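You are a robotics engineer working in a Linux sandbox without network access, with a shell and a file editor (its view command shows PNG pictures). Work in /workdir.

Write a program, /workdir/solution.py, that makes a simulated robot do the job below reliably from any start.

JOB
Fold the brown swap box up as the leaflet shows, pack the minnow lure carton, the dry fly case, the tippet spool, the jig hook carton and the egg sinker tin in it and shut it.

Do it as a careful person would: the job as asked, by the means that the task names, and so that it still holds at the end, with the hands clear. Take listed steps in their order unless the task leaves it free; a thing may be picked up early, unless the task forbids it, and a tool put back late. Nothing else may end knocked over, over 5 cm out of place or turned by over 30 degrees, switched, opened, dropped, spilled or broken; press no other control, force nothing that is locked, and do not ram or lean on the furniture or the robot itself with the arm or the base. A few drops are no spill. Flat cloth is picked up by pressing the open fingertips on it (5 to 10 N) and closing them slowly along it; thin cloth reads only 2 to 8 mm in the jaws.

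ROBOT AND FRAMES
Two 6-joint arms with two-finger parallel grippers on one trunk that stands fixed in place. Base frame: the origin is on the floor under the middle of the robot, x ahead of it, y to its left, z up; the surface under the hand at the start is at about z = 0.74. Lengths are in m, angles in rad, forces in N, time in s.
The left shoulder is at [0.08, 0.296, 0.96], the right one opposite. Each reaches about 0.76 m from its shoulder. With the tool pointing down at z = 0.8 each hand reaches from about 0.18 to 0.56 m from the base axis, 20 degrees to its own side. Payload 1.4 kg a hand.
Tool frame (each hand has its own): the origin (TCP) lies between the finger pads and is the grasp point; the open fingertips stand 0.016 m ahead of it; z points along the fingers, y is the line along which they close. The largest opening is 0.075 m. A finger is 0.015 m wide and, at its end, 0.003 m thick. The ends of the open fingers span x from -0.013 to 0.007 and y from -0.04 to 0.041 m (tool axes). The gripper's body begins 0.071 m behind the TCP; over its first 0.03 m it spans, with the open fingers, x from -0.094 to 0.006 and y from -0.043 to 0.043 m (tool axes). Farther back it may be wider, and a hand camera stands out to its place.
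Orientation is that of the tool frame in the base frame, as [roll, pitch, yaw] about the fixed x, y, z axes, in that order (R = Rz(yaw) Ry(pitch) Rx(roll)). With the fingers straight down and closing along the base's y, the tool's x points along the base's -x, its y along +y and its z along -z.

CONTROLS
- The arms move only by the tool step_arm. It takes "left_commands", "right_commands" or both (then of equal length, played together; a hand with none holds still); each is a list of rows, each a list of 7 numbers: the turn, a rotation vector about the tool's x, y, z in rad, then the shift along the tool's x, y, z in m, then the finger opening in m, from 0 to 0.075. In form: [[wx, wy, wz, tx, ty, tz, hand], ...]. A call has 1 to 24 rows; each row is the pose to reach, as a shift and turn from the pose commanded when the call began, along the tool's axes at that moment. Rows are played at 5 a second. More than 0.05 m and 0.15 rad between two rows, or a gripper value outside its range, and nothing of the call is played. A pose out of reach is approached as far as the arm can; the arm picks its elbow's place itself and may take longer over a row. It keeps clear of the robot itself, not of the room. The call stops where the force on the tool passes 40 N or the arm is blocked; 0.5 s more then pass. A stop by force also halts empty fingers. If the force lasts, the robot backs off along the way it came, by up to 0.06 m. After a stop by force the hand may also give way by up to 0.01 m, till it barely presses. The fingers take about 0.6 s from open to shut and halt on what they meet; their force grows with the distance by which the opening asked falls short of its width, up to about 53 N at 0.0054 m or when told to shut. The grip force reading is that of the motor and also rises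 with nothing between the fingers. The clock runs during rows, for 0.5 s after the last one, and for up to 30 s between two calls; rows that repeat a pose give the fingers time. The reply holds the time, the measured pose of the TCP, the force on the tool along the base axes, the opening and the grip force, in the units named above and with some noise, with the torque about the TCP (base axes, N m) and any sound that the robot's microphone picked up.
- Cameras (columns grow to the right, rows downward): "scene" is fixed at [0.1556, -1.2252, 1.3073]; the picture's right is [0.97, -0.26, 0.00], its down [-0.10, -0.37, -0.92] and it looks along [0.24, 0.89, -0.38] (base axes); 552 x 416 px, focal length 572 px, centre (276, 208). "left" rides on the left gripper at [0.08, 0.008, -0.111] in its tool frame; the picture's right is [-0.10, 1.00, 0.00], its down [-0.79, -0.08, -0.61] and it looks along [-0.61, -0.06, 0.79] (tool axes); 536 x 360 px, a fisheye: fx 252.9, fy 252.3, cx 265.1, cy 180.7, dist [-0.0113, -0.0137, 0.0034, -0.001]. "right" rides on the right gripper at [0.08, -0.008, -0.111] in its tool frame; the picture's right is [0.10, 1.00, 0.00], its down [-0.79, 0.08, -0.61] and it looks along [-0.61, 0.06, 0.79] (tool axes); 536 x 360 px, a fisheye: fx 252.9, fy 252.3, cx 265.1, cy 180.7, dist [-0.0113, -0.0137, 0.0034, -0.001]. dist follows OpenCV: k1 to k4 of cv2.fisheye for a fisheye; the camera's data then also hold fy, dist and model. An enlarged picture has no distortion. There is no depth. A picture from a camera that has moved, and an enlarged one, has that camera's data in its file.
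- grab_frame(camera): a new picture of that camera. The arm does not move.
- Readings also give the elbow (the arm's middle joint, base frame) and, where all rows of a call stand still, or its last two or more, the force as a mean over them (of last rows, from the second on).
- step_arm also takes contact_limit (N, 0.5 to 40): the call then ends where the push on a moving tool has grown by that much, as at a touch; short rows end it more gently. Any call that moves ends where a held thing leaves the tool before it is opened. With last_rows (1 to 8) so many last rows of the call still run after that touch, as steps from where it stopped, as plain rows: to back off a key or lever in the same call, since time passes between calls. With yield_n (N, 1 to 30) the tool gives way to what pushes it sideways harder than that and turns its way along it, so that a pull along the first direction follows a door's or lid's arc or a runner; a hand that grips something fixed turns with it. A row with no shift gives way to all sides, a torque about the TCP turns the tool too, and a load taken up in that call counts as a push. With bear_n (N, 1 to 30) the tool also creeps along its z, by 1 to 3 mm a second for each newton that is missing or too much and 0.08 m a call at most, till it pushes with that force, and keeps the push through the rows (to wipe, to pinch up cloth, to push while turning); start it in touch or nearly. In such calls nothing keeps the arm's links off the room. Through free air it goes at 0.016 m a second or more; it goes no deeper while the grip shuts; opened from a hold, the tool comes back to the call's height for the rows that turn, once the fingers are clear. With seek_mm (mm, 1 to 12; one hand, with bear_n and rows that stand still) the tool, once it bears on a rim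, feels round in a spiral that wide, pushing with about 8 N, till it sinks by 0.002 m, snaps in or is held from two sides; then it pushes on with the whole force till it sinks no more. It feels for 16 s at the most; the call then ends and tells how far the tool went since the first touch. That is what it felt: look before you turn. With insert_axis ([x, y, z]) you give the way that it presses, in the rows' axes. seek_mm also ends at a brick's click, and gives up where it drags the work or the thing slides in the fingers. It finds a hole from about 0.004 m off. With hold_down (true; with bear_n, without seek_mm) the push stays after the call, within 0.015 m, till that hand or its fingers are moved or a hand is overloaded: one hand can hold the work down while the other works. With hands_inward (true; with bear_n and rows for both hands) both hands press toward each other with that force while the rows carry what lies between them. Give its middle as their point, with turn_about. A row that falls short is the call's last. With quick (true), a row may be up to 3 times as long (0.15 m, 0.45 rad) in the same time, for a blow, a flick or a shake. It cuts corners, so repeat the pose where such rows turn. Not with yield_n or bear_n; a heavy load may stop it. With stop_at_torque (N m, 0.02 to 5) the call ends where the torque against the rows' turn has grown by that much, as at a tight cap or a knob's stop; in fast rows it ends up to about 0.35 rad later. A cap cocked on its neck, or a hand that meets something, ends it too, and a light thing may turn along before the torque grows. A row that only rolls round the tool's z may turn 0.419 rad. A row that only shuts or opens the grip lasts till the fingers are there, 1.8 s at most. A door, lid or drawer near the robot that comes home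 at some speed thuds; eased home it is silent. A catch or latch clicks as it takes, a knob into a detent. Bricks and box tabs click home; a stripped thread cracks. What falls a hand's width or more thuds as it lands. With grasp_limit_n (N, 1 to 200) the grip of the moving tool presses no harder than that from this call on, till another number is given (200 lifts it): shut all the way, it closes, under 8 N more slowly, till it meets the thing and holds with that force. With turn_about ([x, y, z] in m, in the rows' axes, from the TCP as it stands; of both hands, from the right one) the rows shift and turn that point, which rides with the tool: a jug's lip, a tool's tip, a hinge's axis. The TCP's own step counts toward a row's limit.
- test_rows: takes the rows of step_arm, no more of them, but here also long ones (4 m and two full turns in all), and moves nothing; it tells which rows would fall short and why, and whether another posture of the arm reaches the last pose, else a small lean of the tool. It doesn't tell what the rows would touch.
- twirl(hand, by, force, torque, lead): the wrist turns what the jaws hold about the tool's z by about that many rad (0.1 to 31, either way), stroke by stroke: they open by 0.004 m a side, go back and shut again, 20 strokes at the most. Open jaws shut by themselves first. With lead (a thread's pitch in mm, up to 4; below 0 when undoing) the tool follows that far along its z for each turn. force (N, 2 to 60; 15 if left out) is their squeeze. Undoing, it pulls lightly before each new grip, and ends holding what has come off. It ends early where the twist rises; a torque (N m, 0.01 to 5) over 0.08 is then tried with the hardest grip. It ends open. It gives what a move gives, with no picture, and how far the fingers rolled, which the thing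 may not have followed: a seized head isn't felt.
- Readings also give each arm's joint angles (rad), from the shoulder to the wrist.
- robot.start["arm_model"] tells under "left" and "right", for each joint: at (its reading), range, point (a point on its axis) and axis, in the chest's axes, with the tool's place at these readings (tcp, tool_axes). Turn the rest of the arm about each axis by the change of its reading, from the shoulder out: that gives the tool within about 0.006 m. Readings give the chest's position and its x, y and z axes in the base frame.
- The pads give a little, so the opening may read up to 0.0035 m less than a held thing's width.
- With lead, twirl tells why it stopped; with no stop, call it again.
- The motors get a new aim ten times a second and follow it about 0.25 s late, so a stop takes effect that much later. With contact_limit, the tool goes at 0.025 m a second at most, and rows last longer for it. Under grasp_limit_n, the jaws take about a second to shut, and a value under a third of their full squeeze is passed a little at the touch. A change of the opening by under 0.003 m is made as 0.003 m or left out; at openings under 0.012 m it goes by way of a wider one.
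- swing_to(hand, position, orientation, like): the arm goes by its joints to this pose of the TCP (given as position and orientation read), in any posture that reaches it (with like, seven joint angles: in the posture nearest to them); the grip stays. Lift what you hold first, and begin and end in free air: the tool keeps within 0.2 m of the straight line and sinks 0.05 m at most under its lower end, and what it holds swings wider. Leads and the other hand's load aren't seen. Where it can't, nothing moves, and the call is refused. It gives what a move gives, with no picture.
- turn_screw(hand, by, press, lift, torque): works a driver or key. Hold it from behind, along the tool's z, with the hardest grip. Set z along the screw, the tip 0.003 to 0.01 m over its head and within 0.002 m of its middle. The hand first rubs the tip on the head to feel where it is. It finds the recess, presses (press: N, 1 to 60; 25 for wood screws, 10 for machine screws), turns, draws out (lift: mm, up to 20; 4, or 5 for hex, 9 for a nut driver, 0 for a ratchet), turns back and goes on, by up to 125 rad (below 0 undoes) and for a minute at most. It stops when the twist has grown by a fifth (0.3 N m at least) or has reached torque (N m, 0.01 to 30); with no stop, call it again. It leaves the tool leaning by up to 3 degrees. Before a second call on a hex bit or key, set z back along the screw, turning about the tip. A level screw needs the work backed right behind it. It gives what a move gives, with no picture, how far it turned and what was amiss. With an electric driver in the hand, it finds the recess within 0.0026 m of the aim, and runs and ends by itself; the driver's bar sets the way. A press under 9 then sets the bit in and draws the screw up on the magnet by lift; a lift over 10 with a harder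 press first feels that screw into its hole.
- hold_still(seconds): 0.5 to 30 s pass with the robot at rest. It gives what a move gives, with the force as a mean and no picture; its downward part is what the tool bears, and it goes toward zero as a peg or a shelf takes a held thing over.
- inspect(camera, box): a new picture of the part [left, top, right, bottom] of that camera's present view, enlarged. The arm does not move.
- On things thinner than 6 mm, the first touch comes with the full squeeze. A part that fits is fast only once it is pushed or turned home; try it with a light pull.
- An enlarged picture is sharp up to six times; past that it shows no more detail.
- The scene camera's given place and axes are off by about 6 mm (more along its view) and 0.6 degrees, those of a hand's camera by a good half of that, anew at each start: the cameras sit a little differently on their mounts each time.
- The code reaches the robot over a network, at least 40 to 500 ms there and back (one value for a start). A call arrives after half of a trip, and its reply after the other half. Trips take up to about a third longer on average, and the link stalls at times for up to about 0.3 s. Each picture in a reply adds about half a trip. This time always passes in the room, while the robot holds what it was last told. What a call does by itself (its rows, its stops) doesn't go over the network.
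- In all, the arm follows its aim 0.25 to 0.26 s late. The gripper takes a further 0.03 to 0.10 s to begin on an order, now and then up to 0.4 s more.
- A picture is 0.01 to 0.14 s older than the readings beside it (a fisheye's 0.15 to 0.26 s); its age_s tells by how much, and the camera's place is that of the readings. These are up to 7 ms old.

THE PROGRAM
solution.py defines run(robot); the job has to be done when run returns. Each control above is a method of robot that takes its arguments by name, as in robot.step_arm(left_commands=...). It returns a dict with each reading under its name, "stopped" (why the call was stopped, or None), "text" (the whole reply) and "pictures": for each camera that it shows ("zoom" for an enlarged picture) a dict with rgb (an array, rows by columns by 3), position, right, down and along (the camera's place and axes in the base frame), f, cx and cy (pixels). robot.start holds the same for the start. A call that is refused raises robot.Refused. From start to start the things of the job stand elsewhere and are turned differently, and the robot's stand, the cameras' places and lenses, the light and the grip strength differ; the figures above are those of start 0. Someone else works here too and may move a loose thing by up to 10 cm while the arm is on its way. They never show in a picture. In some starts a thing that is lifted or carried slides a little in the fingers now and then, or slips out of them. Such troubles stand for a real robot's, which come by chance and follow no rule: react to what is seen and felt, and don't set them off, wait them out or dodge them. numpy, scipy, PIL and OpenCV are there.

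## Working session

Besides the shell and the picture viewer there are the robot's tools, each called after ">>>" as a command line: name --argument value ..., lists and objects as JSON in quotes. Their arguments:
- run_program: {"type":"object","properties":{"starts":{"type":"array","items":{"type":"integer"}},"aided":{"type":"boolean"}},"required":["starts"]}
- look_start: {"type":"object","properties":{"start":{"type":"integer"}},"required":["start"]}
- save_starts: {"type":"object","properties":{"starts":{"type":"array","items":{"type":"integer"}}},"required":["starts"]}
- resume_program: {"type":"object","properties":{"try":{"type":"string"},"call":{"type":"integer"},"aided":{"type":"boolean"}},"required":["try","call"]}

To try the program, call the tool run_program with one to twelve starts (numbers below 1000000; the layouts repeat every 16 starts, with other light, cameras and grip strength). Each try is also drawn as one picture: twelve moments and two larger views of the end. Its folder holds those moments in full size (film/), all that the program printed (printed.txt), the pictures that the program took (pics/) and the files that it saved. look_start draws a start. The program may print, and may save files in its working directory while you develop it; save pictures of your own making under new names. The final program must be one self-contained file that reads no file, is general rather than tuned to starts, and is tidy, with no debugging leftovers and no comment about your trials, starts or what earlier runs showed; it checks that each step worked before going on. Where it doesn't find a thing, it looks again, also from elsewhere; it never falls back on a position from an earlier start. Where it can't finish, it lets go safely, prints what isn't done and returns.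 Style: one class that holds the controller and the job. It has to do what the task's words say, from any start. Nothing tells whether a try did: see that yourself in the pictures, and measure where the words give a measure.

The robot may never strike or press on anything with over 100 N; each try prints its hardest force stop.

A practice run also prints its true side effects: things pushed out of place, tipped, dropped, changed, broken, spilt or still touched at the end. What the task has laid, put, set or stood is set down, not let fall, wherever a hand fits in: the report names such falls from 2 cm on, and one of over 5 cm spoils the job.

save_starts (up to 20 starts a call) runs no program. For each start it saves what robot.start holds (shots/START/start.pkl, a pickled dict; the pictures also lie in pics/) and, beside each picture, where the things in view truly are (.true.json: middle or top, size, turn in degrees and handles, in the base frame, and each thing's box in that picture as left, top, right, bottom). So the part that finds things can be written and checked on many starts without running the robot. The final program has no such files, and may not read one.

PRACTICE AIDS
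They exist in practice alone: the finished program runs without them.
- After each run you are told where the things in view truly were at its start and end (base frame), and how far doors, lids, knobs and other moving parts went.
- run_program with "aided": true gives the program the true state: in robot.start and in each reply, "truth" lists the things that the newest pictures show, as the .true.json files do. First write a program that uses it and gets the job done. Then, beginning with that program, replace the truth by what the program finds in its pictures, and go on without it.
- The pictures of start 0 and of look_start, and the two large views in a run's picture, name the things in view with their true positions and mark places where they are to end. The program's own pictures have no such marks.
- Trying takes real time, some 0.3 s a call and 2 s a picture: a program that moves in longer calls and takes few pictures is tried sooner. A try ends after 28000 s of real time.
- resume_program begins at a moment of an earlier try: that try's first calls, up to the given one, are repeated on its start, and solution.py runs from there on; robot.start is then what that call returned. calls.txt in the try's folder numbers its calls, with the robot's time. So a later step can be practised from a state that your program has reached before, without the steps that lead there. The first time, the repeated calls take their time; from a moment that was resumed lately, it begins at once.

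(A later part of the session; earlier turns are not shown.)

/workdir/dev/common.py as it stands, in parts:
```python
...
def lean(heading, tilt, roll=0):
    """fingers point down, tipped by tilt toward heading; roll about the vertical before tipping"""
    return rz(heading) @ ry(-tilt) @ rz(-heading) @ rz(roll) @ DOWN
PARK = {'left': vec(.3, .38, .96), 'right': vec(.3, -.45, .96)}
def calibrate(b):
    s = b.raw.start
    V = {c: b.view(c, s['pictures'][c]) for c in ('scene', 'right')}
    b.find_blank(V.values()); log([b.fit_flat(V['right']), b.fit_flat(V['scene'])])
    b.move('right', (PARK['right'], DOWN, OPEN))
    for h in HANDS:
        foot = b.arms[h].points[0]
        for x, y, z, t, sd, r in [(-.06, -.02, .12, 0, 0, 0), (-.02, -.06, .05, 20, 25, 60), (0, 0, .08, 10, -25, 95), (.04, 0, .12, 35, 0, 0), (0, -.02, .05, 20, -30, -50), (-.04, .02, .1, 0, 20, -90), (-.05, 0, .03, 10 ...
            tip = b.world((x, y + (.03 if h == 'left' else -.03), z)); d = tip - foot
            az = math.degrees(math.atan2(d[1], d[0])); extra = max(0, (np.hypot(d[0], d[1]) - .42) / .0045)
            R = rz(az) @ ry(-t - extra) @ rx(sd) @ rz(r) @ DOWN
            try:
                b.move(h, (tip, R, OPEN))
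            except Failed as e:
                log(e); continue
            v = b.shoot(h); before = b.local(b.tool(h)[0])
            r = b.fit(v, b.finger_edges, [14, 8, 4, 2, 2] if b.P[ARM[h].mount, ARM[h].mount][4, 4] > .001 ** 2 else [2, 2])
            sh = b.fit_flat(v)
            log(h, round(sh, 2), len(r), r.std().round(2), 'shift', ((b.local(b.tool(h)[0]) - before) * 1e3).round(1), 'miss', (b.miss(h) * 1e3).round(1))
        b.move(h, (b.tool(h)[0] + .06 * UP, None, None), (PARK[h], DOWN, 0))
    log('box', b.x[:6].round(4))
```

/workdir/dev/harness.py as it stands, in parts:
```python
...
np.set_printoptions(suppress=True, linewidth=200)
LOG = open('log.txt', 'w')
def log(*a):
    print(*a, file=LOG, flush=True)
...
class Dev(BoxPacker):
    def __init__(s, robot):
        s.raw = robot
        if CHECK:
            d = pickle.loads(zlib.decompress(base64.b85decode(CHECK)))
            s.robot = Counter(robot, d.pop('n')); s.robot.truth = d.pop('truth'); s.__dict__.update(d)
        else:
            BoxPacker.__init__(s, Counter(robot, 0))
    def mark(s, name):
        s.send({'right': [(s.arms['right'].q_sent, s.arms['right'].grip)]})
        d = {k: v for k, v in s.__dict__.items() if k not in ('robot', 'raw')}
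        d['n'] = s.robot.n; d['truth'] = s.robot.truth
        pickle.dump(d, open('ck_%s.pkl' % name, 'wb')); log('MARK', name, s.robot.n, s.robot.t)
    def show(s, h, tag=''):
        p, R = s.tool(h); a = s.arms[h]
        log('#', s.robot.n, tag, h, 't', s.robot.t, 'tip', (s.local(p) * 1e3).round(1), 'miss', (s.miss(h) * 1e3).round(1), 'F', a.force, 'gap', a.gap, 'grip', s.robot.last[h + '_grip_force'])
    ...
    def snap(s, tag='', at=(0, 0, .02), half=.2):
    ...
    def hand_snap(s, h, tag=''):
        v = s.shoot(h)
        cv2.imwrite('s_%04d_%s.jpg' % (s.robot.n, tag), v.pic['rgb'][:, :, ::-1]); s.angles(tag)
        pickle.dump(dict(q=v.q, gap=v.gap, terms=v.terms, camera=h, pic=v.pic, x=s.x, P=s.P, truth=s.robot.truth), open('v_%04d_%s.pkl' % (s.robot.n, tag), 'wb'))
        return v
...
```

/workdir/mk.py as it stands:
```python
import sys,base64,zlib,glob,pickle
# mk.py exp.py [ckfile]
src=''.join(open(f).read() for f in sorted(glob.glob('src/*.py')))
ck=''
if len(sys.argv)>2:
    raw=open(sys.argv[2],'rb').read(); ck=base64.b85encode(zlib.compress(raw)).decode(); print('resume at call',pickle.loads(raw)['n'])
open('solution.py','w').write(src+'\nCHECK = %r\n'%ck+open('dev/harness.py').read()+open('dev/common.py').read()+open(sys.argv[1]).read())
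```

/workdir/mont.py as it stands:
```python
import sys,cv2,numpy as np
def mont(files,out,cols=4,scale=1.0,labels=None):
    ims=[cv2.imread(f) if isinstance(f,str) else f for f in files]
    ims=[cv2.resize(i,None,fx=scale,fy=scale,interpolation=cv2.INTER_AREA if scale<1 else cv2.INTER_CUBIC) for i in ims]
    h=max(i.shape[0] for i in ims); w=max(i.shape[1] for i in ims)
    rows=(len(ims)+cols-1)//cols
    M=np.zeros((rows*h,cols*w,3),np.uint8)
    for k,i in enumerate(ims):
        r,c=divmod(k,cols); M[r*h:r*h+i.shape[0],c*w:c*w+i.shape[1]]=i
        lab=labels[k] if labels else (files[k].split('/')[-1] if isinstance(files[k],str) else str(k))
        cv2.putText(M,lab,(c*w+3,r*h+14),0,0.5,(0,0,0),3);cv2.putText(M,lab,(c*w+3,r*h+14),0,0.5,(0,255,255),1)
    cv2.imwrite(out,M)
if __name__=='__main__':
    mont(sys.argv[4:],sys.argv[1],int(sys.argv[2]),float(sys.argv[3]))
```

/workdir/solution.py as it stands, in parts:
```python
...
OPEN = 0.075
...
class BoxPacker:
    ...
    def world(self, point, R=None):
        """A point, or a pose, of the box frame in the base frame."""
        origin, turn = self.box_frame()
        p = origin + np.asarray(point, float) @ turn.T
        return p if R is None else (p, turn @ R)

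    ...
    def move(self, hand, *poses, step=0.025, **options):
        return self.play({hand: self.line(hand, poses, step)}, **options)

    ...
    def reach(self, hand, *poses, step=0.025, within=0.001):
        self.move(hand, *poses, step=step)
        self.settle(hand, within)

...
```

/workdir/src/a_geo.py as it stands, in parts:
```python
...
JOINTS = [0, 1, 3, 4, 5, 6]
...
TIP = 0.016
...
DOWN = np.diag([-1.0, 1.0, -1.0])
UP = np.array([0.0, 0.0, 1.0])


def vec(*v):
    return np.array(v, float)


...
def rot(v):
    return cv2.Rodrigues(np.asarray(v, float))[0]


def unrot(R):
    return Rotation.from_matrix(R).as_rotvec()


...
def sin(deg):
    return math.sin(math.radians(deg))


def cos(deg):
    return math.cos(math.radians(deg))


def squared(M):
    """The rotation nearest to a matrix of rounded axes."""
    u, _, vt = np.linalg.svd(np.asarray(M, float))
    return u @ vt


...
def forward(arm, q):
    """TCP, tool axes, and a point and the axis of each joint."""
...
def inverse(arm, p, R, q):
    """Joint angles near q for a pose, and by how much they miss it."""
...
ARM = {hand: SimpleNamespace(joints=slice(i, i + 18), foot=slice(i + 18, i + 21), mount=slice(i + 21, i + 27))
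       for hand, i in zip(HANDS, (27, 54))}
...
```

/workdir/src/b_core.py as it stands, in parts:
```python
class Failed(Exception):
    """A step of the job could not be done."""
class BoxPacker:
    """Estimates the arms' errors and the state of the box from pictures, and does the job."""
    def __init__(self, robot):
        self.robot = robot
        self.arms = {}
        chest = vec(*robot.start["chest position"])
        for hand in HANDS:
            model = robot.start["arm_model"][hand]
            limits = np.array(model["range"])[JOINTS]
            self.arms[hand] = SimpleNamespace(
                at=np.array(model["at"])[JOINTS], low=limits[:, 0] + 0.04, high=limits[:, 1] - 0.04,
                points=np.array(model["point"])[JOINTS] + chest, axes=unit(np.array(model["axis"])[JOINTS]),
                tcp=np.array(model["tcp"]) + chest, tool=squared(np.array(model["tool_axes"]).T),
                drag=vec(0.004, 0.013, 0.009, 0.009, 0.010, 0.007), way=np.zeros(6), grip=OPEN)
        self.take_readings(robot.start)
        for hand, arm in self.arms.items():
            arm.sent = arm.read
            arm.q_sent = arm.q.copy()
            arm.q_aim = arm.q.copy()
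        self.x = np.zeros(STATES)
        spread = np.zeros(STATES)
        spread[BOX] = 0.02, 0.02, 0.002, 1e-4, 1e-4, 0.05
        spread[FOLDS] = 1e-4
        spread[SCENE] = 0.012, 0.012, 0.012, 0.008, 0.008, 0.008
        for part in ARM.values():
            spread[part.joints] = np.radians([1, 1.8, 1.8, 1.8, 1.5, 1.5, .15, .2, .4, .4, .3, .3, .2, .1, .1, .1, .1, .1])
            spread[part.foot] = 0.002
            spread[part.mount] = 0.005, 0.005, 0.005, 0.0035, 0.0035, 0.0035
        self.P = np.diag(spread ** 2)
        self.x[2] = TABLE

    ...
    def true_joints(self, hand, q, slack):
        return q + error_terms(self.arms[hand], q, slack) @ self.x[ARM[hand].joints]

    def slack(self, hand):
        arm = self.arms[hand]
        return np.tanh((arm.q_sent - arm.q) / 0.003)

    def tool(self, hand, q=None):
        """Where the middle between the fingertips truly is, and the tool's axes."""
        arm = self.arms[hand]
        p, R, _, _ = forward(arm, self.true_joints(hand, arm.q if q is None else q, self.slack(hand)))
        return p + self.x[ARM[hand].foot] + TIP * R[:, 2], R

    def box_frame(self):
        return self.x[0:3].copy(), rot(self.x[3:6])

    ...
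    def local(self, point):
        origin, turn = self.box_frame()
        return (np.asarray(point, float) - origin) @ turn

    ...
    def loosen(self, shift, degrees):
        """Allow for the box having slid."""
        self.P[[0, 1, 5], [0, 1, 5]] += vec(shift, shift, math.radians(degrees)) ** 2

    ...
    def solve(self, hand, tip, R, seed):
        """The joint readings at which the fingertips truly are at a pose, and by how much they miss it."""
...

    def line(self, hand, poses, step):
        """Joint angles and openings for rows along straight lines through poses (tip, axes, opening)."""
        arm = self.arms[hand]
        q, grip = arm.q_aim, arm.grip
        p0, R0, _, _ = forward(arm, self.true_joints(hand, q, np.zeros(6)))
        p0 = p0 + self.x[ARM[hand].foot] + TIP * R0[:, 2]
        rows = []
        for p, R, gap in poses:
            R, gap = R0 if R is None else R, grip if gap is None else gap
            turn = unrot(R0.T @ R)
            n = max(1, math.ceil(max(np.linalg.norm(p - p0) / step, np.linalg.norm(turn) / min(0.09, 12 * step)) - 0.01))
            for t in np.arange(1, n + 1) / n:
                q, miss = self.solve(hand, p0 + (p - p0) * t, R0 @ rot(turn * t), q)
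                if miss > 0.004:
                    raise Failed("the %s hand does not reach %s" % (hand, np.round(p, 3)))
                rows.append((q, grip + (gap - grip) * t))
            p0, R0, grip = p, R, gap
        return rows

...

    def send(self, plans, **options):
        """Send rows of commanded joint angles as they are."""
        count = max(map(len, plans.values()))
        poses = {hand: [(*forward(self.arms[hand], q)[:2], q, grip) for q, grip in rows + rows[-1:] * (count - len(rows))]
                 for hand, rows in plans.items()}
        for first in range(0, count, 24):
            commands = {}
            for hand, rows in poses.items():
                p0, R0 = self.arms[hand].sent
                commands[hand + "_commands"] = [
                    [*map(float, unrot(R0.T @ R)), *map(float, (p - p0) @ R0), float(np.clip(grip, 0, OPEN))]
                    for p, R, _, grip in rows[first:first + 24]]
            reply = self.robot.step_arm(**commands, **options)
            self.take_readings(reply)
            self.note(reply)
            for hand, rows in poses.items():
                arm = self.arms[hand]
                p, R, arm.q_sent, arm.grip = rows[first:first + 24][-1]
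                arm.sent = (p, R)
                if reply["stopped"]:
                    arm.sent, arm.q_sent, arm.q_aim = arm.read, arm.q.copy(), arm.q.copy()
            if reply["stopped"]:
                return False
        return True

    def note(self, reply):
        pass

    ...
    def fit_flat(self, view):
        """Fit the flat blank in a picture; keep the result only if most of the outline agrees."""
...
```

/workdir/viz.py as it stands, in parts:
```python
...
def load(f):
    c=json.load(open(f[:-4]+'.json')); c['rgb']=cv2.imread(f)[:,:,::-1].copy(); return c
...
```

```bash
cd /workdir
cat > exp/e5.py <<'E'
def main(b):
    RL = lean(-70, 35, -70)
    b.move('left', (b.world((.05, .05, .06)), RL, 0), (b.world((.05, .05, .008)), RL, 0))
    b.move('left', (b.world((.05, .05, -.025)), RL, 0), step=.008); b.show('left')
    R = lean(0, 15, 90); f = -R[:, 1] * np.sign(-R[0, 1])
    def at(u, z, y=-.03): return (b.world((-.1015 - u, y, z)) + f * OPEN / 2, R, OPEN)
    b.reach('right', at(.052, .08), at(.052, .01)); b.show('right')
    b.mark('pre')
    b.move('right', at(.052, -.004), step=.005); b.show('right')
    b.move('right', at(.034, -.004), step=.005); b.show('right'); b.snap('push', (-.1, 0, .02), .12)
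    for u, z in ((.034, .004), (.033, .012), (.030, .018), (.02, .022), (.01, .025), (0, .028), (-.012, .028), (-.022, .025)):
        b.move('right', at(u, z), step=.004); b.show('right'); b.snap('u%d_z%d' % (u * 1e3, z * 1e3), (-.1, 0, .02), .12)
    b.move('right', at(.01, .03), at(.04, .03), step=.01); b.snap('rel', (-.1, 0, .02), .12)
    b.robot.hold_still(seconds=10); b.snap('rel10', (-.1, 0, .02), .12)
    b.mark('end')
E
python3 mk.py exp/e5.py runs/008_start15/ck_cal.pkl
```

```text
resume at call 46
```

>>> resume_program --try "008_start15" --call 46 --aided true

```text
start 15: the program ran to its end; ended at 126 s after 34 calls; force stops 0; side effects: swap box is still touched; picture: runs/009_start15/film.png
truly, at the start (base frame, m): brown swap box middle [0.4, -0.09, 0.741], turned -180.0 degrees; minnow lure carton middle [0.505, 0.23, 0.76], turned -90.0 degrees; brown swap box inside top [0.4, -0.092, 0.743], turned -180.0 degrees; dry fly case middle [0.42, 0.27, 0.757], turned -90.0 degrees; tippet spool middle [0.49, 0.136, 0.757], turned 102.0 degrees; jig hook carton middle [0.42, 0.178, 0.757], turned -90.0 degrees; egg sinker tin middle [0.339, 0.27, 0.758], turned 23.0 degrees; brown swap box right side middle [0.277, -0.09, 0.741], turned to 0.0 degrees (shut 90.0, open 0.0); brown swap box right front ear middle [0.277, 0.015, 0.741], turned to -0.0 degrees (shut 90.0, open 0.0); brown swap box front wall middle [0.4, 0.013, 0.741], turned to -0.0 degrees (shut 90.0, open 0.0); brown swap box right back ear middle [0.277, -0.193, 0.741], turned to 0.0 degrees (shut 90.0, open 0.0); brown swap box wall top middle [0.4, 0.038, 0.741], turned to -0.0 degrees (shut 90.0, open 0.0); brown swap box inner wall middle [0.4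, 0.062, 0.741], turned to 0.0 degrees (shut 90.0, open 0.0); brown swap box back wall middle [0.4, -0.194, 0.741], turned to -0.0 degrees (shut 90.0, open 0.0); swap goods board middle [0.4, 0.23, 0.744], turned -90.0 degrees; brown swap box right lid wing middle [0.287, -0.294, 0.741], turned to 0.0 degrees (shut 90.0, open 0.0)
truly, at the end (base frame, m): brown swap box middle [0.408, -0.098, 0.741], turned 179.0 degrees; minnow lure carton middle [0.505, 0.23, 0.76], turned -90.0 degrees; brown swap box inside top [0.408, -0.099, 0.743], turned 179.0 degrees; dry fly case middle [0.42, 0.27, 0.757], turned -90.0 degrees; tippet spool middle [0.49, 0.136, 0.757], turned 102.0 degrees; jig hook carton middle [0.42, 0.178, 0.757], turned -90.0 degrees; egg sinker tin middle [0.339, 0.27, 0.758], turned 23.0 degrees; brown swap box right side middle [0.285, -0.095, 0.742], turned to 0.0 degrees (shut 90.0, open 0.0); brown swap box front wall middle [0.41, 0.006, 0.742], turned to 0.0 degrees (shut 90.0, open 0.0); brown swap box wall top middle [0.41, 0.031, 0.742], turned to -0.0 degrees (shut 90.0, open 0.0); brown swap box left front ear middle [0.533, 0.006, 0.742], turned to 0.0 degrees (shut 90.0, open 0.0); brown swap box right back ear middle [0.283, -0.198, 0.742], turned to 0.0 degrees (shut 90.0, open 0.0); brown swap box left side middle [0.531, -0.1, 0.742], turned to 0.0 degrees (shut 90.0, open 0.0); brown swap box inner wall middle [0.411, 0.055, 0.742], turned to -0.0 degrees (shut 90.0, open 0.0); brown swap box right front ear middle [0.287, 0.01, 0.742], turned to 0.0 degrees (shut 90.0, open 0.0); brown swap box back wall middle [0.406, -0.201, 0.741], turned to -0.0 degrees (shut 90.0, open 0.0)
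truly, parts that move: brown swap box right side turns from 90 (shut) to 0 (open) degrees: 0 at the start, 0 to 0 on the way, 0 at the end; brown swap box right front ear turns from 90 (shut) to 0 (open) degrees: -0 at the start, -0 to -0 on the way, 0 at the end; brown swap box front wall turns from 90 (shut) to 0 (open) degrees: -0 at the start, -0 to -0 on the way, 0 at the end; brown swap box right back ear turns from 90 (shut) to 0 (open) degrees: 0 at the start, 0 to 0 on the way, 0 at the end; brown swap box wall top turns from 90 (shut) to 0 (open) degrees: -0 at the start, -0 to -0 on the way, -0 at the end; brown swap box inner wall turns from 90 (shut) to 0 (open) degrees: 0 at the start, 0 to 0 on the way, -0 at the end; brown swap box back wall turns from 90 (shut) to 0 (open) degrees: -0 at the start, -0 to -0 on the way, -0 at the end; brown swap box right lid wing turns from 90 (shut) to 0 (open) degrees: 0 at the start, 0 to 0 on the way, 0 at the end
```

```bash
cd /workdir && cat runs/009_start15/log.txt; python3 mont.py v/a.png 3 0.7 $(ls runs/009_start15/s_*.jpg | head -6); head -3 runs/009_start15/calls.txt;  tail -3 runs/009_start15/calls.txt
```

```text
# 48  left t 87.5 tip [60.3 41.5  3.9] miss [10.2 -8.5 28.9] F [-6.3  4.4 10.5] gap 0.0 grip 38.6
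# 54  right t 96.6 tip [-117.1  -31.4   20. ] miss [ 0.2 -1.6  0.3] F [-1.4 -3.5  0.5] gap 0.0749 grip 0.1
MARK pre 55 97.5
# 56  right t 98.7 tip [-117.2  -29.    10.9] miss [0.1 0.7 5.3] F [-0.3  1.6  9.8] gap 0.0749 grip 0.1
# 57  right t 100.2 tip [-115.5  -29.1    7.9] miss [-16.2   0.8   2.2] F [-6.9 -0.6  9.7] gap 0.0749 grip 0.1
    push {} ([0.407, -0.097, 0.741], 179.0, 0)
# 60  right t 101.7 tip [-104.7  -35.3   11.9] miss [-5.4 -5.6 -1.8] F [ 1.1  2.  -4.2] gap 0.0749 grip 0.0
    u34_z4 {} ([0.407, -0.097, 0.741], 179.0, 0)
# 62  right t 103.2 tip [-96.7 -31.2  21.1] miss [ 1.6 -1.5 -0.6] F [ 0.5  1.9 -4.3] gap 0.0749 grip 0.0
    u33_z12 {} ([0.408, -0.097, 0.741], 179.0, 0)
# 64  right t 104.4 tip [-94.2 -31.3  27.5] miss [ 1.1 -1.6 -0.2] F [-0.3  2.3 -3.2] gap 0.0749 grip 0.0
    u30_z18 {} ([0.408, -0.097, 0.741], 179.0, 0)
# 66  right t 105.9 tip [-84.8 -32.8  30.7] miss [ 0.5 -3.  -1. ] F [-2.9 -2.8  0.5] gap 0.0749 grip 0.1
    u20_z22 {} ([0.408, -0.097, 0.741], 179.0, 0)
# 68  right t 107.4 tip [-76.2 -29.8  34. ] miss [-0.9 -0.  -0.7] F [-2.  -1.9 -0.1] gap 0.0749 grip 0.0
    u10_z25 {} ([0.408, -0.097, 0.741], 179.0, 0)
# 70  right t 108.8 tip [-65.8 -30.5  37.2] miss [-0.5 -0.7 -0.5] F [-2.7 -1.9  1.5] gap 0.0749 grip 0.1
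    u0_z28 {} ([0.408, -0.097, 0.741], 179.0, 0)
# 72  right t 110.3 tip [-54.3 -30.4  37.6] miss [-1.  -0.7 -0.1] F [-1.8 -1.5  0.8] gap 0.0749 grip 0.1
    u-12_z28 {} ([0.408, -0.097, 0.741], 179.0, 0)
# 74 TEXT ['right hand out of reach, approached as far as the arm can: row 3 (row 3: the arm would meet the other arm; short by 0.01 m and 0.035 rad)']
# 74  right t 111.7 tip [-49.7 -32.   36.7] miss [-6.5 -2.3  2. ] F [-3.2 -2.1  1.5] gap 0.0749 grip 0.1
    u-22_z25 {} ([0.408, -0.097, 0.741], 179.0, 0)
    rel {} ([0.408, -0.097, 0.741], 179.0, 0)
    rel10 {} ([0.408, -0.097, 0.741], 179.0, 0)
MARK end 80 126.0
1 4.1 s step_arm
2 7.4 s step_arm
3 8.2 s step_arm
78 124.9 s hold_still
79 125.0 s inspect
80 126.0 s step_arm
```

View /workdir/v/a.png

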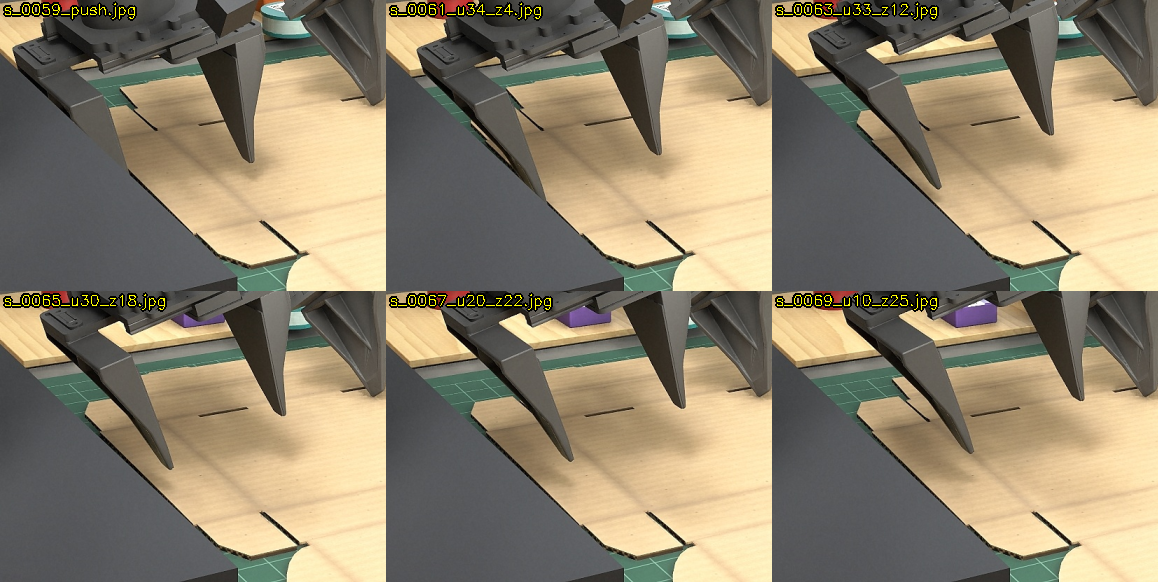

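```bash
cd /workdir && cat > t9.py <<'E'
exec(open('src/a_geo.py').read()+open('src/b_core.py').read())
import pickle
from types import SimpleNamespace as NS
np.set_printoptions(suppress=True,precision=4,linewidth=200)
X=[];Y=[];Q=[]
for f in ('runs/007_start15/log.pkl','runs/007_start4/log.pkl'):
    d=pickle.load(open(f,'rb')); b=BoxPacker(NS(start=d['start']))
    for e in d['log']:
        h=e['h']; arm=b.arms[h]; r=e['r']; q=np.array(r[h+'_joint angles'])[JOINTS]
        qc,_=inverse(arm,*e['cmd'],q)
        p,R,P,A=forward(arm,q)
        J=np.r_[np.cross(A,p-P).T,A.T]
        tau=-J.T@np.r_[r[h+'_ft_force'],r[h+'_wrist_torque']]
        X.append(qc-q);Y.append(tau)
X=np.array(X);Y=np.array(Y)
for j in range(6):
    k=(X[:,j]@Y[:,j])/(X[:,j]@X[:,j]); print(j,k.round(1),(Y[:,j]-k*X[:,j]).std().round(3),np.abs(Y[:,j]).mean().round(3),np.percentile(np.abs(X[:,j]),[25,50,75,95]))
print(d['log'][0]['r']['text'])
E
python3 t9.py
```

```text
0 24.0 0.495 0.397 [0.0022 0.0033 0.0049 0.0068]
1 -19.9 0.535 0.541 [0.0116 0.0146 0.0183 0.0252]
2 79.8 1.063 1.295 [0.0061 0.0089 0.013  0.0225]
3 -49.4 0.994 0.974 [0.0044 0.0085 0.0119 0.0172]
4 -1.2 0.205 0.156 [0.0072 0.0093 0.0114 0.0134]
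5 5.1 0.15 0.124 [0.0047 0.0062 0.0087 0.0117]
time_s: 7.1
left_position: [0.5187, -0.0542, 0.8943]
left_orientation: [-2.473, -0.302, -2.316]
left_ft_force: [-3.5, 2.1, 1.0]
left_wrist_torque: [-0.01, 0.06, -0.06]
left_finger_gap: 0.0
left_grip_force: 41.5
left_joint angles: [0.475, 0.799, 0.0, 1.325, 0.398, 1.169, 1.536]
left_elbow: [0.2462, 0.204, 1.1441]
right_position: [0.2994, -0.4208, 0.9792]
right_orientation: [-3.131, 0.0, 3.136]
right_ft_force: [-3.4, 0.5, -0.9]
right_wrist_torque: [-0.11, -0.01, -0.07]
right_finger_gap: 0.075
right_grip_force: 0.0
right_joint angles: [-0.398, 0.133, 0.0, 1.688, 1.318, 1.581, -0.393]
right_elbow: [0.111, -0.321, 1.2221]
left joints allow a turn about the tool's z of: [3.665, -0.349]
chest position: [-0.0, -0.0001, 0.9601]
chest axes: [[1.0, 0.0, 0.0], [0.0, 1.0, 0.0], [0.0, 0.0, 1.0]]
```

```bash
cd /workdir && python3 - <<'E'
s=open('dev/harness.py').read()
s=s.replace("    def mark(s, name):","""    def note(s, reply):
        pass
    def rec(s, h):
        a = s.arms[h]; RECS.append((h, a.q_sent.copy(), a.q.copy(), a.force.copy(), vec(*s.robot.last[h + '_wrist_torque'])))
        pickle.dump(RECS, open('recs.pkl', 'wb'))
    def mark(s, name):""").replace("LOG = open","RECS = []\nLOG = open")
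open('dev/harness.py','w').write(s)
E
cat > exp/e6.py <<'E'
def main(b):
    for p, R in (((-.13, -.33), DOWN), ((.0, -.35), lean(0, 30, 0)), ((-.1, -.35), lean(90, 25, 60)), ((-.05, -.35), lean(-90, 20, 0))):
        b.move('right', (b.world((*p, .06)), R, 0), (b.world((*p, .005)), R, 0))
        for d in ((0, 0, -10), (0, 0, -20), (0, 0, -35), (0, 0, -50), (12, 0, -50), (-12, 0, -50), (0, 12, -50), (0, -12, -50), (0, 0, -30), (0, 0, -15)):
            q, _ = b.solve('right', b.world(vec(*p, 0) + vec(*d) / 1e3), R, b.arms['right'].q)
            b.send({'right': [(q, 0)] * 3}); b.rec('right'); b.show('right', str(d))
        b.arms['right'].q_aim = b.arms['right'].q
        b.move('right', (b.world((*p, .06)), R, 0))
E
python3 mk.py exp/e6.py runs/008_start15/ck_cal.pkl
```

```text
resume at call 46
```

>>> resume_program --try "008_start15" --call 46

```text
start 15: the program ran to its end; ended at 88 s after 6 calls; force stops 1, the hardest at 50 N; side effects: none; picture: runs/010_start15/film.png
truly, at the start (base frame, m): brown swap box middle [0.4, -0.09, 0.741], turned -180.0 degrees; minnow lure carton middle [0.505, 0.23, 0.76], turned -90.0 degrees; brown swap box inside top [0.4, -0.092, 0.743], turned -180.0 degrees; dry fly case middle [0.42, 0.27, 0.757], turned -90.0 degrees; tippet spool middle [0.49, 0.136, 0.757], turned 102.0 degrees; jig hook carton middle [0.42, 0.178, 0.757], turned -90.0 degrees; egg sinker tin middle [0.339, 0.27, 0.758], turned 23.0 degrees; brown swap box right side middle [0.277, -0.09, 0.741], turned to 0.0 degrees (shut 90.0, open 0.0); brown swap box right front ear middle [0.277, 0.015, 0.741], turned to -0.0 degrees (shut 90.0, open 0.0); brown swap box front wall middle [0.4, 0.013, 0.741], turned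 to -0.0 degrees (shut 90.0, open 0.0); brown swap box right back ear middle [0.277, -0.193, 0.741], turned to 0.0 degrees (shut 90.0, open 0.0); brown swap box wall top middle [0.4, 0.038, 0.741], turned to -0.0 degrees (shut 90.0, open 0.0); brown swap box inner wall middle [0.4, 0.062, 0.741], turned to 0.0 degrees (shut 90.0, open 0.0); brown swap box back wall middle [0.4, -0.194, 0.741], turned to -0.0 degrees (shut 90.0, open 0.0); swap goods board middle [0.4, 0.23, 0.744], turned -90.0 degrees; brown swap box right lid wing middle [0.287, -0.294, 0.741], turned to 0.0 degrees (shut 90.0, open 0.0)
truly, at the end (base frame, m): brown swap box middle [0.4, -0.09, 0.741], turned -180.0 degrees; minnow lure carton middle [0.505, 0.23, 0.76], turned -90.0 degrees; brown swap box inside top [0.4, -0.092, 0.743], turned -180.0 degrees; dry fly case middle [0.42, 0.27, 0.757], turned -90.0 degrees; tippet spool middle [0.49, 0.136, 0.757], turned 102.0 degrees; jig hook carton middle [0.42, 0.178, 0.757], turned -90.0 degrees; egg sinker tin middle [0.339, 0.27, 0.758], turned 23.0 degrees; brown swap box right lid wing middle [0.287, -0.294, 0.741], turned to 0.0 degrees (shut 90.0, open 0.0); brown swap box lid flap middle [0.4, -0.385, 0.741], turned to 0.0 degrees (shut 90.0, open 0.0); brown swap box lid middle [0.4, -0.292, 0.741], turned to 0.0 degrees (shut 90.0, open 0.0); brown swap box right back ear middle [0.277, -0.193, 0.741], turned to 0.0 degrees (shut 90.0, open 0.0); brown swap box back wall middle [0.4, -0.194, 0.741], turned to -0.0 degrees (shut 90.0, open 0.0); brown swap box left lid wing middle [0.513, -0.294, 0.741], turned to 0.0 degrees (shut 90.0, open 0.0); swap goods board middle [0.4, 0.23, 0.744], turned -90.0 degrees; brown swap box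 right side middle [0.277, -0.09, 0.741], turned to 0.0 degrees (shut 90.0, open 0.0); brown swap box left back ear middle [0.523, -0.193, 0.741], turned to 0.0 degrees (shut 90.0, open 0.0)
truly, parts that move: brown swap box right side turns from 90 (shut) to 0 (open) degrees: 0 at the start, 0 to 0 on the way, 0 at the end; brown swap box right front ear turns from 90 (shut) to 0 (open) degrees: -0 at the start, -0 to -0 on the way, -0 at the end; brown swap box front wall turns from 90 (shut) to 0 (open) degrees: -0 at the start, -0 to -0 on the way, -0 at the end; brown swap box right back ear turns from 90 (shut) to 0 (open) degrees: 0 at the start, 0 to 0 on the way, 0 at the end; brown swap box wall top turns from 90 (shut) to 0 (open) degrees: -0 at the start, -0 to -0 on the way, -0 at the end; brown swap box inner wall turns from 90 (shut) to 0 (open) degrees: 0 at the start, 0 to 0 on the way, 0 at the end; brown swap box back wall turns from 90 (shut) to 0 (open) degrees: -0 at the start, -0 to -0 on the way, -0 at the end; brown swap box right lid wing turns from 90 (shut) to 0 (open) degrees: 0 at the start, 0 to 0 on the way, 0 at the end
  ~~~~^^^
  File "solution.py", line 686, in main
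    b.send({'right': [(q, 0)] * 3}); b.rec('right'); b.show('right', str(d))
    ~~~~~~^^^^^^^^^^^^^^^^^^^^^^^^^
  File "solution.py", line 350, in send
    reply = self.robot.step_arm(**commands, **options)
  File "solution.py", line 599, in g
    r = f(**a); s.eat(r); s.t = r.get('time_s', s.t)
           ~~~~~~~~~~~~^^
Refused: row 1 steps farther than a row can; nothing moved
```

```bash
cd /workdir && cat runs/010_start15/log.txt | head; cat > t9.py <<'E'
exec(open('src/a_geo.py').read()+open('src/b_core.py').read())
import pickle,sys
from types import SimpleNamespace as NS
np.set_printoptions(suppress=True,precision=3,linewidth=200)
b=BoxPacker(NS(start=pickle.load(open('shots/15/start.pkl','rb'))))
X=[];Y=[]
for h,qs,q,F,T in pickle.load(open(sys.argv[1],'rb')):
    p,R,P,A=forward(b.arms[h],q); J=np.r_[np.cross(A,p-P).T,A.T]
    X.append(qs-q);Y.append(-J.T@np.r_[F,T]); print(F,T,X[-1],Y[-1])
X=np.array(X);Y=np.array(Y)
for j in range(6):
    k=np.polyfit(X[:,j],Y[:,j],1); print(j,k,(Y[:,j]-np.polyval(k,X[:,j])).std().round(3))
E
python3 t9.py runs/010_start15/recs.pkl
```

```text
# 48 (0, 0, -10) right t 84.7 tip [-135.2 -330.    -1. ] miss [-5.2  0.  -6. ] F [-3.   1.9  9.7] gap 0.0 grip 38.9
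# 49 (0, 0, -20) right t 86.0 tip [-134.6 -330.3   -1.7] miss [-4.6 -0.3 -6.7] F [-2.9  3.6 20.2] gap 0.0 grip 38.9
# 50 (0, 0, -35) right t 87.2 tip [-136.4 -328.5   -5.2] miss [ -6.4   1.5 -10.2] F [-4.2  3.1 33.2] gap 0.0 grip 39.1
# 51 STOP stopped in row 2 (right hand): the force on the tool passed its limit at 50 N (the readings are from after the stop); the commanded pose is now the measured one
# 51 (0, 0, -50) right t 88.2 tip [-138.7 -326.7    0.2] miss [0. 0. 0.] F [1.1 0.2 2.2] gap 0.0 grip 0.0
Traceback (most recent call last):
  File "solution.py", line 650, in run
    main(b)
    ~~~~^^^
  File "solution.py", line 686, in main
[-3.   1.9  9.7] [ 0.03 -0.12  0.04] [ 0.006  0.034 -0.003 -0.043  0.001  0.004] [-0.062  1.504 -0.393 -1.093 -0.062 -0.047]
[-2.9  3.6 20.2] [-0.03 -0.16  0.04] [ 0.006  0.062  0.011 -0.092  0.001  0.004] [-0.427  3.753  0.521 -1.587 -0.063 -0.119]
[-4.2  3.1 33.2] [ 0.09 -0.3   0.08] [ 0.002  0.096  0.024 -0.16  -0.003  0.001] [-0.202  6.404  1.341 -2.382 -0.358 -0.064]
[1.1 0.2 2.2] [-0.02  0.14 -0.02] [0. 0. 0. 0. 0. 0.] [-0.154  0.541  0.509 -0.003 -0.021 -0.027]
0 [-14.479  -0.163] 0.129
1 [62.533  0.049] 0.459
2 [52.459  0.072] 0.282
3 [14.196 -0.22 ] 0.18
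4 [76.535 -0.107] 0.05
5 [-11.345  -0.036] 0.027
```

```bash
cd /workdir && python3 - <<'E'
s=open('src/b_core.py').read()
a=s.index("    def line(self, hand, poses, step):"); z=s.index("    def send(self, plans")
s=s[:a]+'''    def aimed(self, hand):
        """Where the middle between the fingertips was last sent, and the tool's axes."""
        arm = self.arms[hand]
        p, R, _, _ = forward(arm, self.true_joints(hand, arm.q_aim, np.zeros(6)))
        return p + self.x[ARM[hand].foot] + TIP * R[:, 2], R

    def line(self, hand, poses, step):
        """Rows (joint angles, opening, joint torques) along straight lines through poses."""
        arm = self.arms[hand]
        q, grip, wrench = arm.q_aim, arm.grip, arm.wrench
        p0, R0 = self.aimed(hand)
        rows = []
        for pose in poses:
            R, gap = R0 if pose.R is None else pose.R, grip if pose.gap is None else pose.gap
            lever = R @ (pose.at + vec(0, pose.finger * gap / 2, 0))
            p = p0 if pose.p is None else pose.p - lever
            push = np.r_[pose.force, np.cross(lever, pose.force)]
            turn = unrot(R0.T @ R)
            n = max(1, math.ceil(max(np.linalg.norm(p - p0) / step, np.linalg.norm(turn) / min(0.09, 12 * step),
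                                     np.linalg.norm((push - wrench)[:3]) / 4) - 0.01))
            for t in np.arange(1, n + 1) / n:
                tip = p0 + (p - p0) * t
                q, miss = self.solve(hand, tip, R0 @ rot(turn * t), q)
                if miss > 0.004:
                    raise Failed("the %s hand does not reach %s" % (hand, np.round(p, 3)))
                _, _, points, axes = forward(arm, q)
                torques = np.c_[np.cross(axes, tip - points), axes] @ (wrench + (push - wrench) * t)
                rows.append((q, grip + (gap - grip) * t, torques))
            p0, R0, grip, wrench = p, R, gap, push
        arm.planned = wrench
        return rows

    def play(self, plans, **options):
        """Run rows, leading each joint by its friction and by the torque asked of it. Tells whether they all ran."""
        leads = {}
        for hand, rows in plans.items():
            arm, leads[hand] = self.arms[hand], []
            last = arm.q_aim if arm.wrench.any() else arm.q
            for q, grip, torques in rows:
                moving = np.abs(q - last) > 0.0015
                arm.way = np.where(moving, np.sign(q - last), arm.way)
                last = np.where(moving, q, last)
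                lash = self.x[ARM[hand].joints][12:] * arm.way
                leads[hand].append((q - lash + arm.way * arm.drag + torques / STIFFNESS, grip))
            arm.q_aim, arm.wrench = rows[-1][0], arm.planned
        return self.send(leads, **options)

'''+s[z:]
s=s.replace("""        arm = self.arms[hand]
        p, R, _, _ = forward(arm, self.true_joints(hand, arm.q_aim, np.zeros(6)))
        return self.tool(hand)[0] - (p + self.x[ARM[hand].foot] + TIP * R[:, 2])
""","""        return self.tool(hand)[0] - self.aimed(hand)[0]
""")
s=s.replace("way=np.zeros(6), grip=OPEN)","way=np.zeros(6), grip=OPEN, wrench=np.zeros(6))")
s=s.replace("arm.sent, arm.q_sent, arm.q_aim = arm.read, arm.q.copy(), arm.q.copy()","arm.sent, arm.q_sent, arm.q_aim, arm.wrench = arm.read, arm.q.copy(), arm.q.copy(), np.zeros(6)")
s=s.replace('''    def box_frame(self):''','''    def finger(self, hand, finger):
        """Where the inner edge of one fingertip truly is."""
        p, R = self.tool(hand)
        return p + finger * self.arms[hand].gap / 2 * R[:, 1]

    def box_frame(self):''')
open('src/b_core.py','w').write(s)
s=open('src/a_geo.py').read()
s=s.replace("UP = np.array([0.0, 0.0, 1.0])\n","UP = np.array([0.0, 0.0, 1.0])\nSTIFFNESS = np.array([80.0, 80.0, 80.0, 10.0, 10.0, 10.0])\n")
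s=s.replace('''def squared(M):''','''def pose(p=None, R=None, gap=None, force=(0, 0, 0), finger=0, at=(0, 0, 0)):
    """A place for the middle between the fingertips, or for one of them, and the force to push with there."""
    return SimpleNamespace(p=p, R=R, gap=gap, force=np.asarray(force, float), finger=finger, at=np.asarray(at, float))


def squared(M):''')
open('src/a_geo.py','w').write(s)
s=open('dev/common.py').read()
s=s.replace("b.move('right', (PARK['right'], DOWN, OPEN))","b.move('right', pose(PARK['right'], DOWN, OPEN))").replace("b.move(h, (tip, R, OPEN))","b.move(h, pose(tip, R, OPEN))").replace("b.move(h, (b.tool(h)[0] + .06 * UP, None, None), (PARK[h], DOWN, 0))","b.move(h, pose(b.tool(h)[0] + .06 * UP), pose(PARK[h], DOWN, 0))")
open('dev/common.py','w').write(s)
s=open('dev/harness.py').read()
s=s.replace("s.__dict__.update(d)\n","s.__dict__.update(d)\n            for a in s.arms.values(): a.__dict__.setdefault('wrench', np.zeros(6))\n")
s=s.replace("def show(s, h, tag=''):\n        p, R = s.tool(h);","def show(s, h, tag='', finger=0):\n        p = s.finger(h, finger);")
open('dev/harness.py','w').write(s)
E
cat > exp/e5.py <<'E'
def main(b):
    RL = lean(-90, 35, -90); W = b.world
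    b.move('left', pose(W((.06, .07, .06)), RL, 0), pose(W((.06, .07, .008))))
    b.move('left', pose(W((.06, .07, .004)), force=(0, 0, -2)), pose(force=(0, 0, -15)), step=.004); b.show('left')
    R = lean(0, 15, 90); f = -np.sign(R[0, 1])
    def at(u, z, F=(0, 0, 0), y=-.03): return pose(W((-.1015 - u, y, z)), R, OPEN, F, f)
    b.reach('right', at(.048, .08), at(.048, .01)); b.show('right', '', f)
    v = b.hand_snap('right', 'look'); b.loosen(.003, 1); log(b.fit_flat(v), b.x[:6])
    b.mark('pre')
    b.reach('right', at(.046, .004)); b.show('right', '', f)
    b.move('right', at(.046, -.001, (0, 0, -1.5)), step=.002); b.show('right', 'touch', f)
    z0 = b.local(b.finger('right', f))[2]
    b.move('right', at(.046, z0 + .0005), at(.043, z0 + .0005, (1, 0, 0)), at(.043, z0 + .0005, (5, 0, 0)), step=.002); b.show('right', 'push', f); b.snap('push', (-.1, 0, .02), .12)
    for th, F in ((8, 5), (16, 5), (30, 4), (45, 3), (60, 2), (80, 2), (100, 2), (120, 2)):
        r = .043 if th < 40 else .03
        b.move('right', at(r * cos(th), z0 + .001 + r * sin(th), F * vec(cos(th), 0, -sin(th)) if th < 40 else (F, 0, 0)), step=.003); b.show('right', '', f); b.snap('th%d' % th, (-.1, 0, .02), .12)
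    b.move('right', at(.01, .03), at(.04, .03), step=.01); b.snap('rel', (-.1, 0, .02), .12)
    b.robot.hold_still(seconds=10); b.snap('rel10', (-.1, 0, .02), .12)
    b.mark('end')
E
python3 mk.py exp/e5.py runs/008_start15/ck_cal.pkl
```

```text
resume at call 46
```

>>> resume_program --try "008_start15" --call 46 --aided true

```text
start 15: the program ran to its end; ended at 133 s after 41 calls; force stops 0; side effects: swap box is still touched; picture: runs/011_start15/film.png
truly, at the start (base frame, m): brown swap box middle [0.4, -0.09, 0.741], turned -180.0 degrees; minnow lure carton middle [0.505, 0.23, 0.76], turned -90.0 degrees; brown swap box inside top [0.4, -0.092, 0.743], turned -180.0 degrees; dry fly case middle [0.42, 0.27, 0.757], turned -90.0 degrees; tippet spool middle [0.49, 0.136, 0.757], turned 102.0 degrees; jig hook carton middle [0.42, 0.178, 0.757], turned -90.0 degrees; egg sinker tin middle [0.339, 0.27, 0.758], turned 23.0 degrees; brown swap box right side middle [0.277, -0.09, 0.741], turned to 0.0 degrees (shut 90.0, open 0.0); brown swap box right front ear middle [0.277, 0.015, 0.741], turned to -0.0 degrees (shut 90.0, open 0.0); brown swap box front wall middle [0.4, 0.013, 0.741], turned to -0.0 degrees (shut 90.0, open 0.0); brown swap box right back ear middle [0.277, -0.193, 0.741], turned to 0.0 degrees (shut 90.0, open 0.0); brown swap box wall top middle [0.4, 0.038, 0.741], turned to -0.0 degrees (shut 90.0, open 0.0); brown swap box inner wall middle [0.4, 0.062, 0.741], turned to 0.0 degrees (shut 90.0, open 0.0); brown swap box back wall middle [0.4, -0.194, 0.741], turned to -0.0 degrees (shut 90.0, open 0.0); swap goods board middle [0.4, 0.23, 0.744], turned -90.0 degrees; brown swap box right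 lid wing middle [0.287, -0.294, 0.741], turned to 0.0 degrees (shut 90.0, open 0.0)
truly, at the end (base frame, m): brown swap box middle [0.401, -0.09, 0.742], turned -179.0 degrees; minnow lure carton middle [0.505, 0.23, 0.76], turned -90.0 degrees; brown swap box inside top [0.401, -0.092, 0.743], turned -179.0 degrees; dry fly case middle [0.42, 0.27, 0.757], turned -90.0 degrees; tippet spool middle [0.49, 0.136, 0.757], turned 102.0 degrees; jig hook carton middle [0.42, 0.178, 0.757], turned -90.0 degrees; egg sinker tin middle [0.339, 0.27, 0.758], turned 23.0 degrees; brown swap box right side middle [0.278, -0.092, 0.742], turned to 1.2 degrees (shut 90.0, open 0.0); brown swap box front wall middle [0.4, 0.013, 0.742], turned to 0.0 degrees (shut 90.0, open 0.0); brown swap box left front ear middle [0.523, 0.016, 0.742], turned to 0.0 degrees (shut 90.0, open 0.0); brown swap box wall top middle [0.4, 0.038, 0.742], turned to -0.0 degrees (shut 90.0, open 0.0); brown swap box right back ear middle [0.279, -0.194, 0.742], turned to 0.0 degrees (shut 90.0, open 0.0); brown swap box inner wall middle [0.399, 0.062, 0.742], turned to -0.0 degrees (shut 90.0, open 0.0); brown swap box left side middle [0.524, -0.089, 0.742], turned to 0.0 degrees (shut 90.0, open 0.0); brown swap box right front ear middle [0.277, 0.014, 0.742], turned to 0.0 degrees (shut 90.0, open 0.0); brown swap box back wall middle [0.402, -0.194, 0.742], turned to -0.0 degrees (shut 90.0, open 0.0)
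truly, parts that move: brown swap box right side turns from 90 (shut) to 0 (open) degrees: 0 at the start, 0 to 1.2 on the way, 1.2 at the end; brown swap box right front ear turns from 90 (shut) to 0 (open) degrees: -0 at the start, -0 to -0 on the way, 0 at the end; brown swap box front wall turns from 90 (shut) to 0 (open) degrees: -0 at the start, -0 to -0 on the way, 0 at the end; brown swap box right back ear turns from 90 (shut) to 0 (open) degrees: 0 at the start, 0 to 0 on the way, 0 at the end; brown swap box wall top turns from 90 (shut) to 0 (open) degrees: -0 at the start, -0 to -0 on the way, -0 at the end; brown swap box inner wall turns from 90 (shut) to 0 (open) degrees: 0 at the start, 0 to 0 on the way, -0 at the end; brown swap box back wall turns from 90 (shut) to 0 (open) degrees: -0 at the start, -0 to -0 on the way, -0 at the end; brown swap box right lid wing turns from 90 (shut) to 0 (open) degrees: 0 at the start, 0 to 0 on the way, 0 at the end
```

```bash
cd /workdir && cat > last.sh <<'E'
d=$(ls -d runs/*/ | tail -1); echo $d; cat $d/log.txt
E
sh last.sh
```

```text
runs/011_start15/
# 48  left t 87.6 tip [55.3 73.1 -0.8] miss [-4.7  3.1 -4.8] F [-3.7  2.3 17.3] gap 0.0 grip 38.6
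# 54  right t 96.7 tip [-149.6  -29.    10.7] miss [-0.2  1.   0.7] F [ 2.2  4.1 -2.5] gap 0.0749 grip 0.1
    look {} ([0.4, -0.09, 0.741], -180.0, 0)
0.8804347826086957 [ 0.39513889 -0.08989331  0.74038894 -0.00000782  0.00002194 -0.00643773]
MARK pre 57 98.7
# 62  right t 102.9 tip [-147.6  -30.1    3.1] miss [-0.1  0.2 -1. ] F [ 1.6  3.  -2.4] gap 0.0749 grip 0.1
# 63 touch right t 104.1 tip [-148.4  -30.3    0.6] miss [-0.9 -0.5  1.3] F [-1.   0.9  7.9] gap 0.0749 grip 0.1
# 64 push right t 105.7 tip [-142.4  -31.4    1.6] miss [ 2.  -1.1  0.7] F [-7.2 -5.9  3. ] gap 0.0749 grip 0.2
    push {} ([0.4, -0.09, 0.742], -180.0, 0)
# 67  right t 107.4 tip [-130.2  -26.5    8.1] miss [13.3  3.3  2.3] F [-0.1  1.  -3.2] gap 0.0749 grip 0.1
    th8 {'Nside': 1.2} ([0.401, -0.09, 0.742], -179.0, 0)
# 69  right t 108.7 tip [-117.8  -22.5   17. ] miss [24.2  6.7  6.4] F [-0.9  0.4 -2. ] gap 0.0749 grip 0.1
    th16 {'Nside': 1.2} ([0.401, -0.09, 0.742], -179.0, 0)
# 71  right t 110.3 tip [-120.   -22.3   24.9] miss [18.   7.4  4.3] F [ 0.   0.1 -2.9] gap 0.0749 grip 0.1
    th30 {'Nside': 1.2} ([0.401, -0.09, 0.742], -179.0, 0)
# 73  right t 112.4 tip [-103.   -22.7   27.1] miss [18.9  6.9  6.9] F [-2.8 -4.5  0.9] gap 0.0749 grip 0.1
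    th45 {'Nside': 1.2} ([0.401, -0.09, 0.742], -179.0, 0)
# 75  right t 113.8 tip [-103.7  -24.8   30. ] miss [12.2  4.9  4.2] F [-0.3  0.2 -2.9] gap 0.0749 grip 0.0
    th60 {'Nside': 1.2} ([0.401, -0.09, 0.742], -179.0, 0)
# 77  right t 115.5 tip [-93.2 -24.9  33.5] miss [12.9  4.8  4.4] F [-3.5 -2.2  1.1] gap 0.0749 grip 0.1
    th80 {'Nside': 1.2} ([0.401, -0.09, 0.742], -179.0, 0)
# 79  right t 117.2 tip [-81.5 -26.1  34.1] miss [14.2  3.5  5.1] F [-3.1 -0.9  0.8] gap 0.0749 grip 0.0
    th100 {'Nside': 1.2} ([0.401, -0.09, 0.742], -179.0, 0)
# 81  right t 118.8 tip [-70.5 -25.3  31.2] miss [15.4  4.2  5.6] F [-2.4 -2.3  0.5] gap 0.0749 grip 0.1
    th120 {'Nside': 1.2} ([0.401, -0.09, 0.742], -179.0, 0)
    rel {'Nside': 1.2} ([0.401, -0.09, 0.742], -179.0, 0)
    rel10 {'Nside': 1.2} ([0.401, -0.09, 0.742], -179.0, 0)
MARK end 87 133.0
```

```bash
cd /workdir && cat > exp/e7.py <<'E'
def main(b):
    W = b.world
    for tilt, F in ((15, 4), (30, 4)):
        R = lean(0, tilt, 90); f = -np.sign(R[0, 1])
        def at(u, z, F=(0, 0, 0), y=-.03): return pose(W((-.1015 - u, y, z)), R, OPEN, F, f)
        b.reach('right', at(.048, .02), at(.046, .004))
        b.move('right', at(.046, -.001, (0, 0, -1)), step=.002); b.show('right', 'touch', f)
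        z0 = b.local(b.finger('right', f))[2]
        b.move('right', at(.046, z0), at(.043, z0, (1, 0, 0)), at(.043, z0, (F, 0, 0)), step=.002); b.show('right', 'push', f); b.hand_snap('right', 'push')
        for dz in (1, 2, 3, 4, 5, 6, 8, 10, 13):
            b.move('right', at(math.sqrt(.043 ** 2 - (dz / 1e3) ** 2), z0 + dz / 1e3, (F, 0, 0)), step=.001); b.show('right', 'dz%d' % dz, f); b.hand_snap('right', 'dz%d' % dz)
        b.move('right', at(.043, .03))
E
python3 mk.py exp/e7.py runs/011_start15/ck_pre.pkl
```

```text
resume at call 57
```

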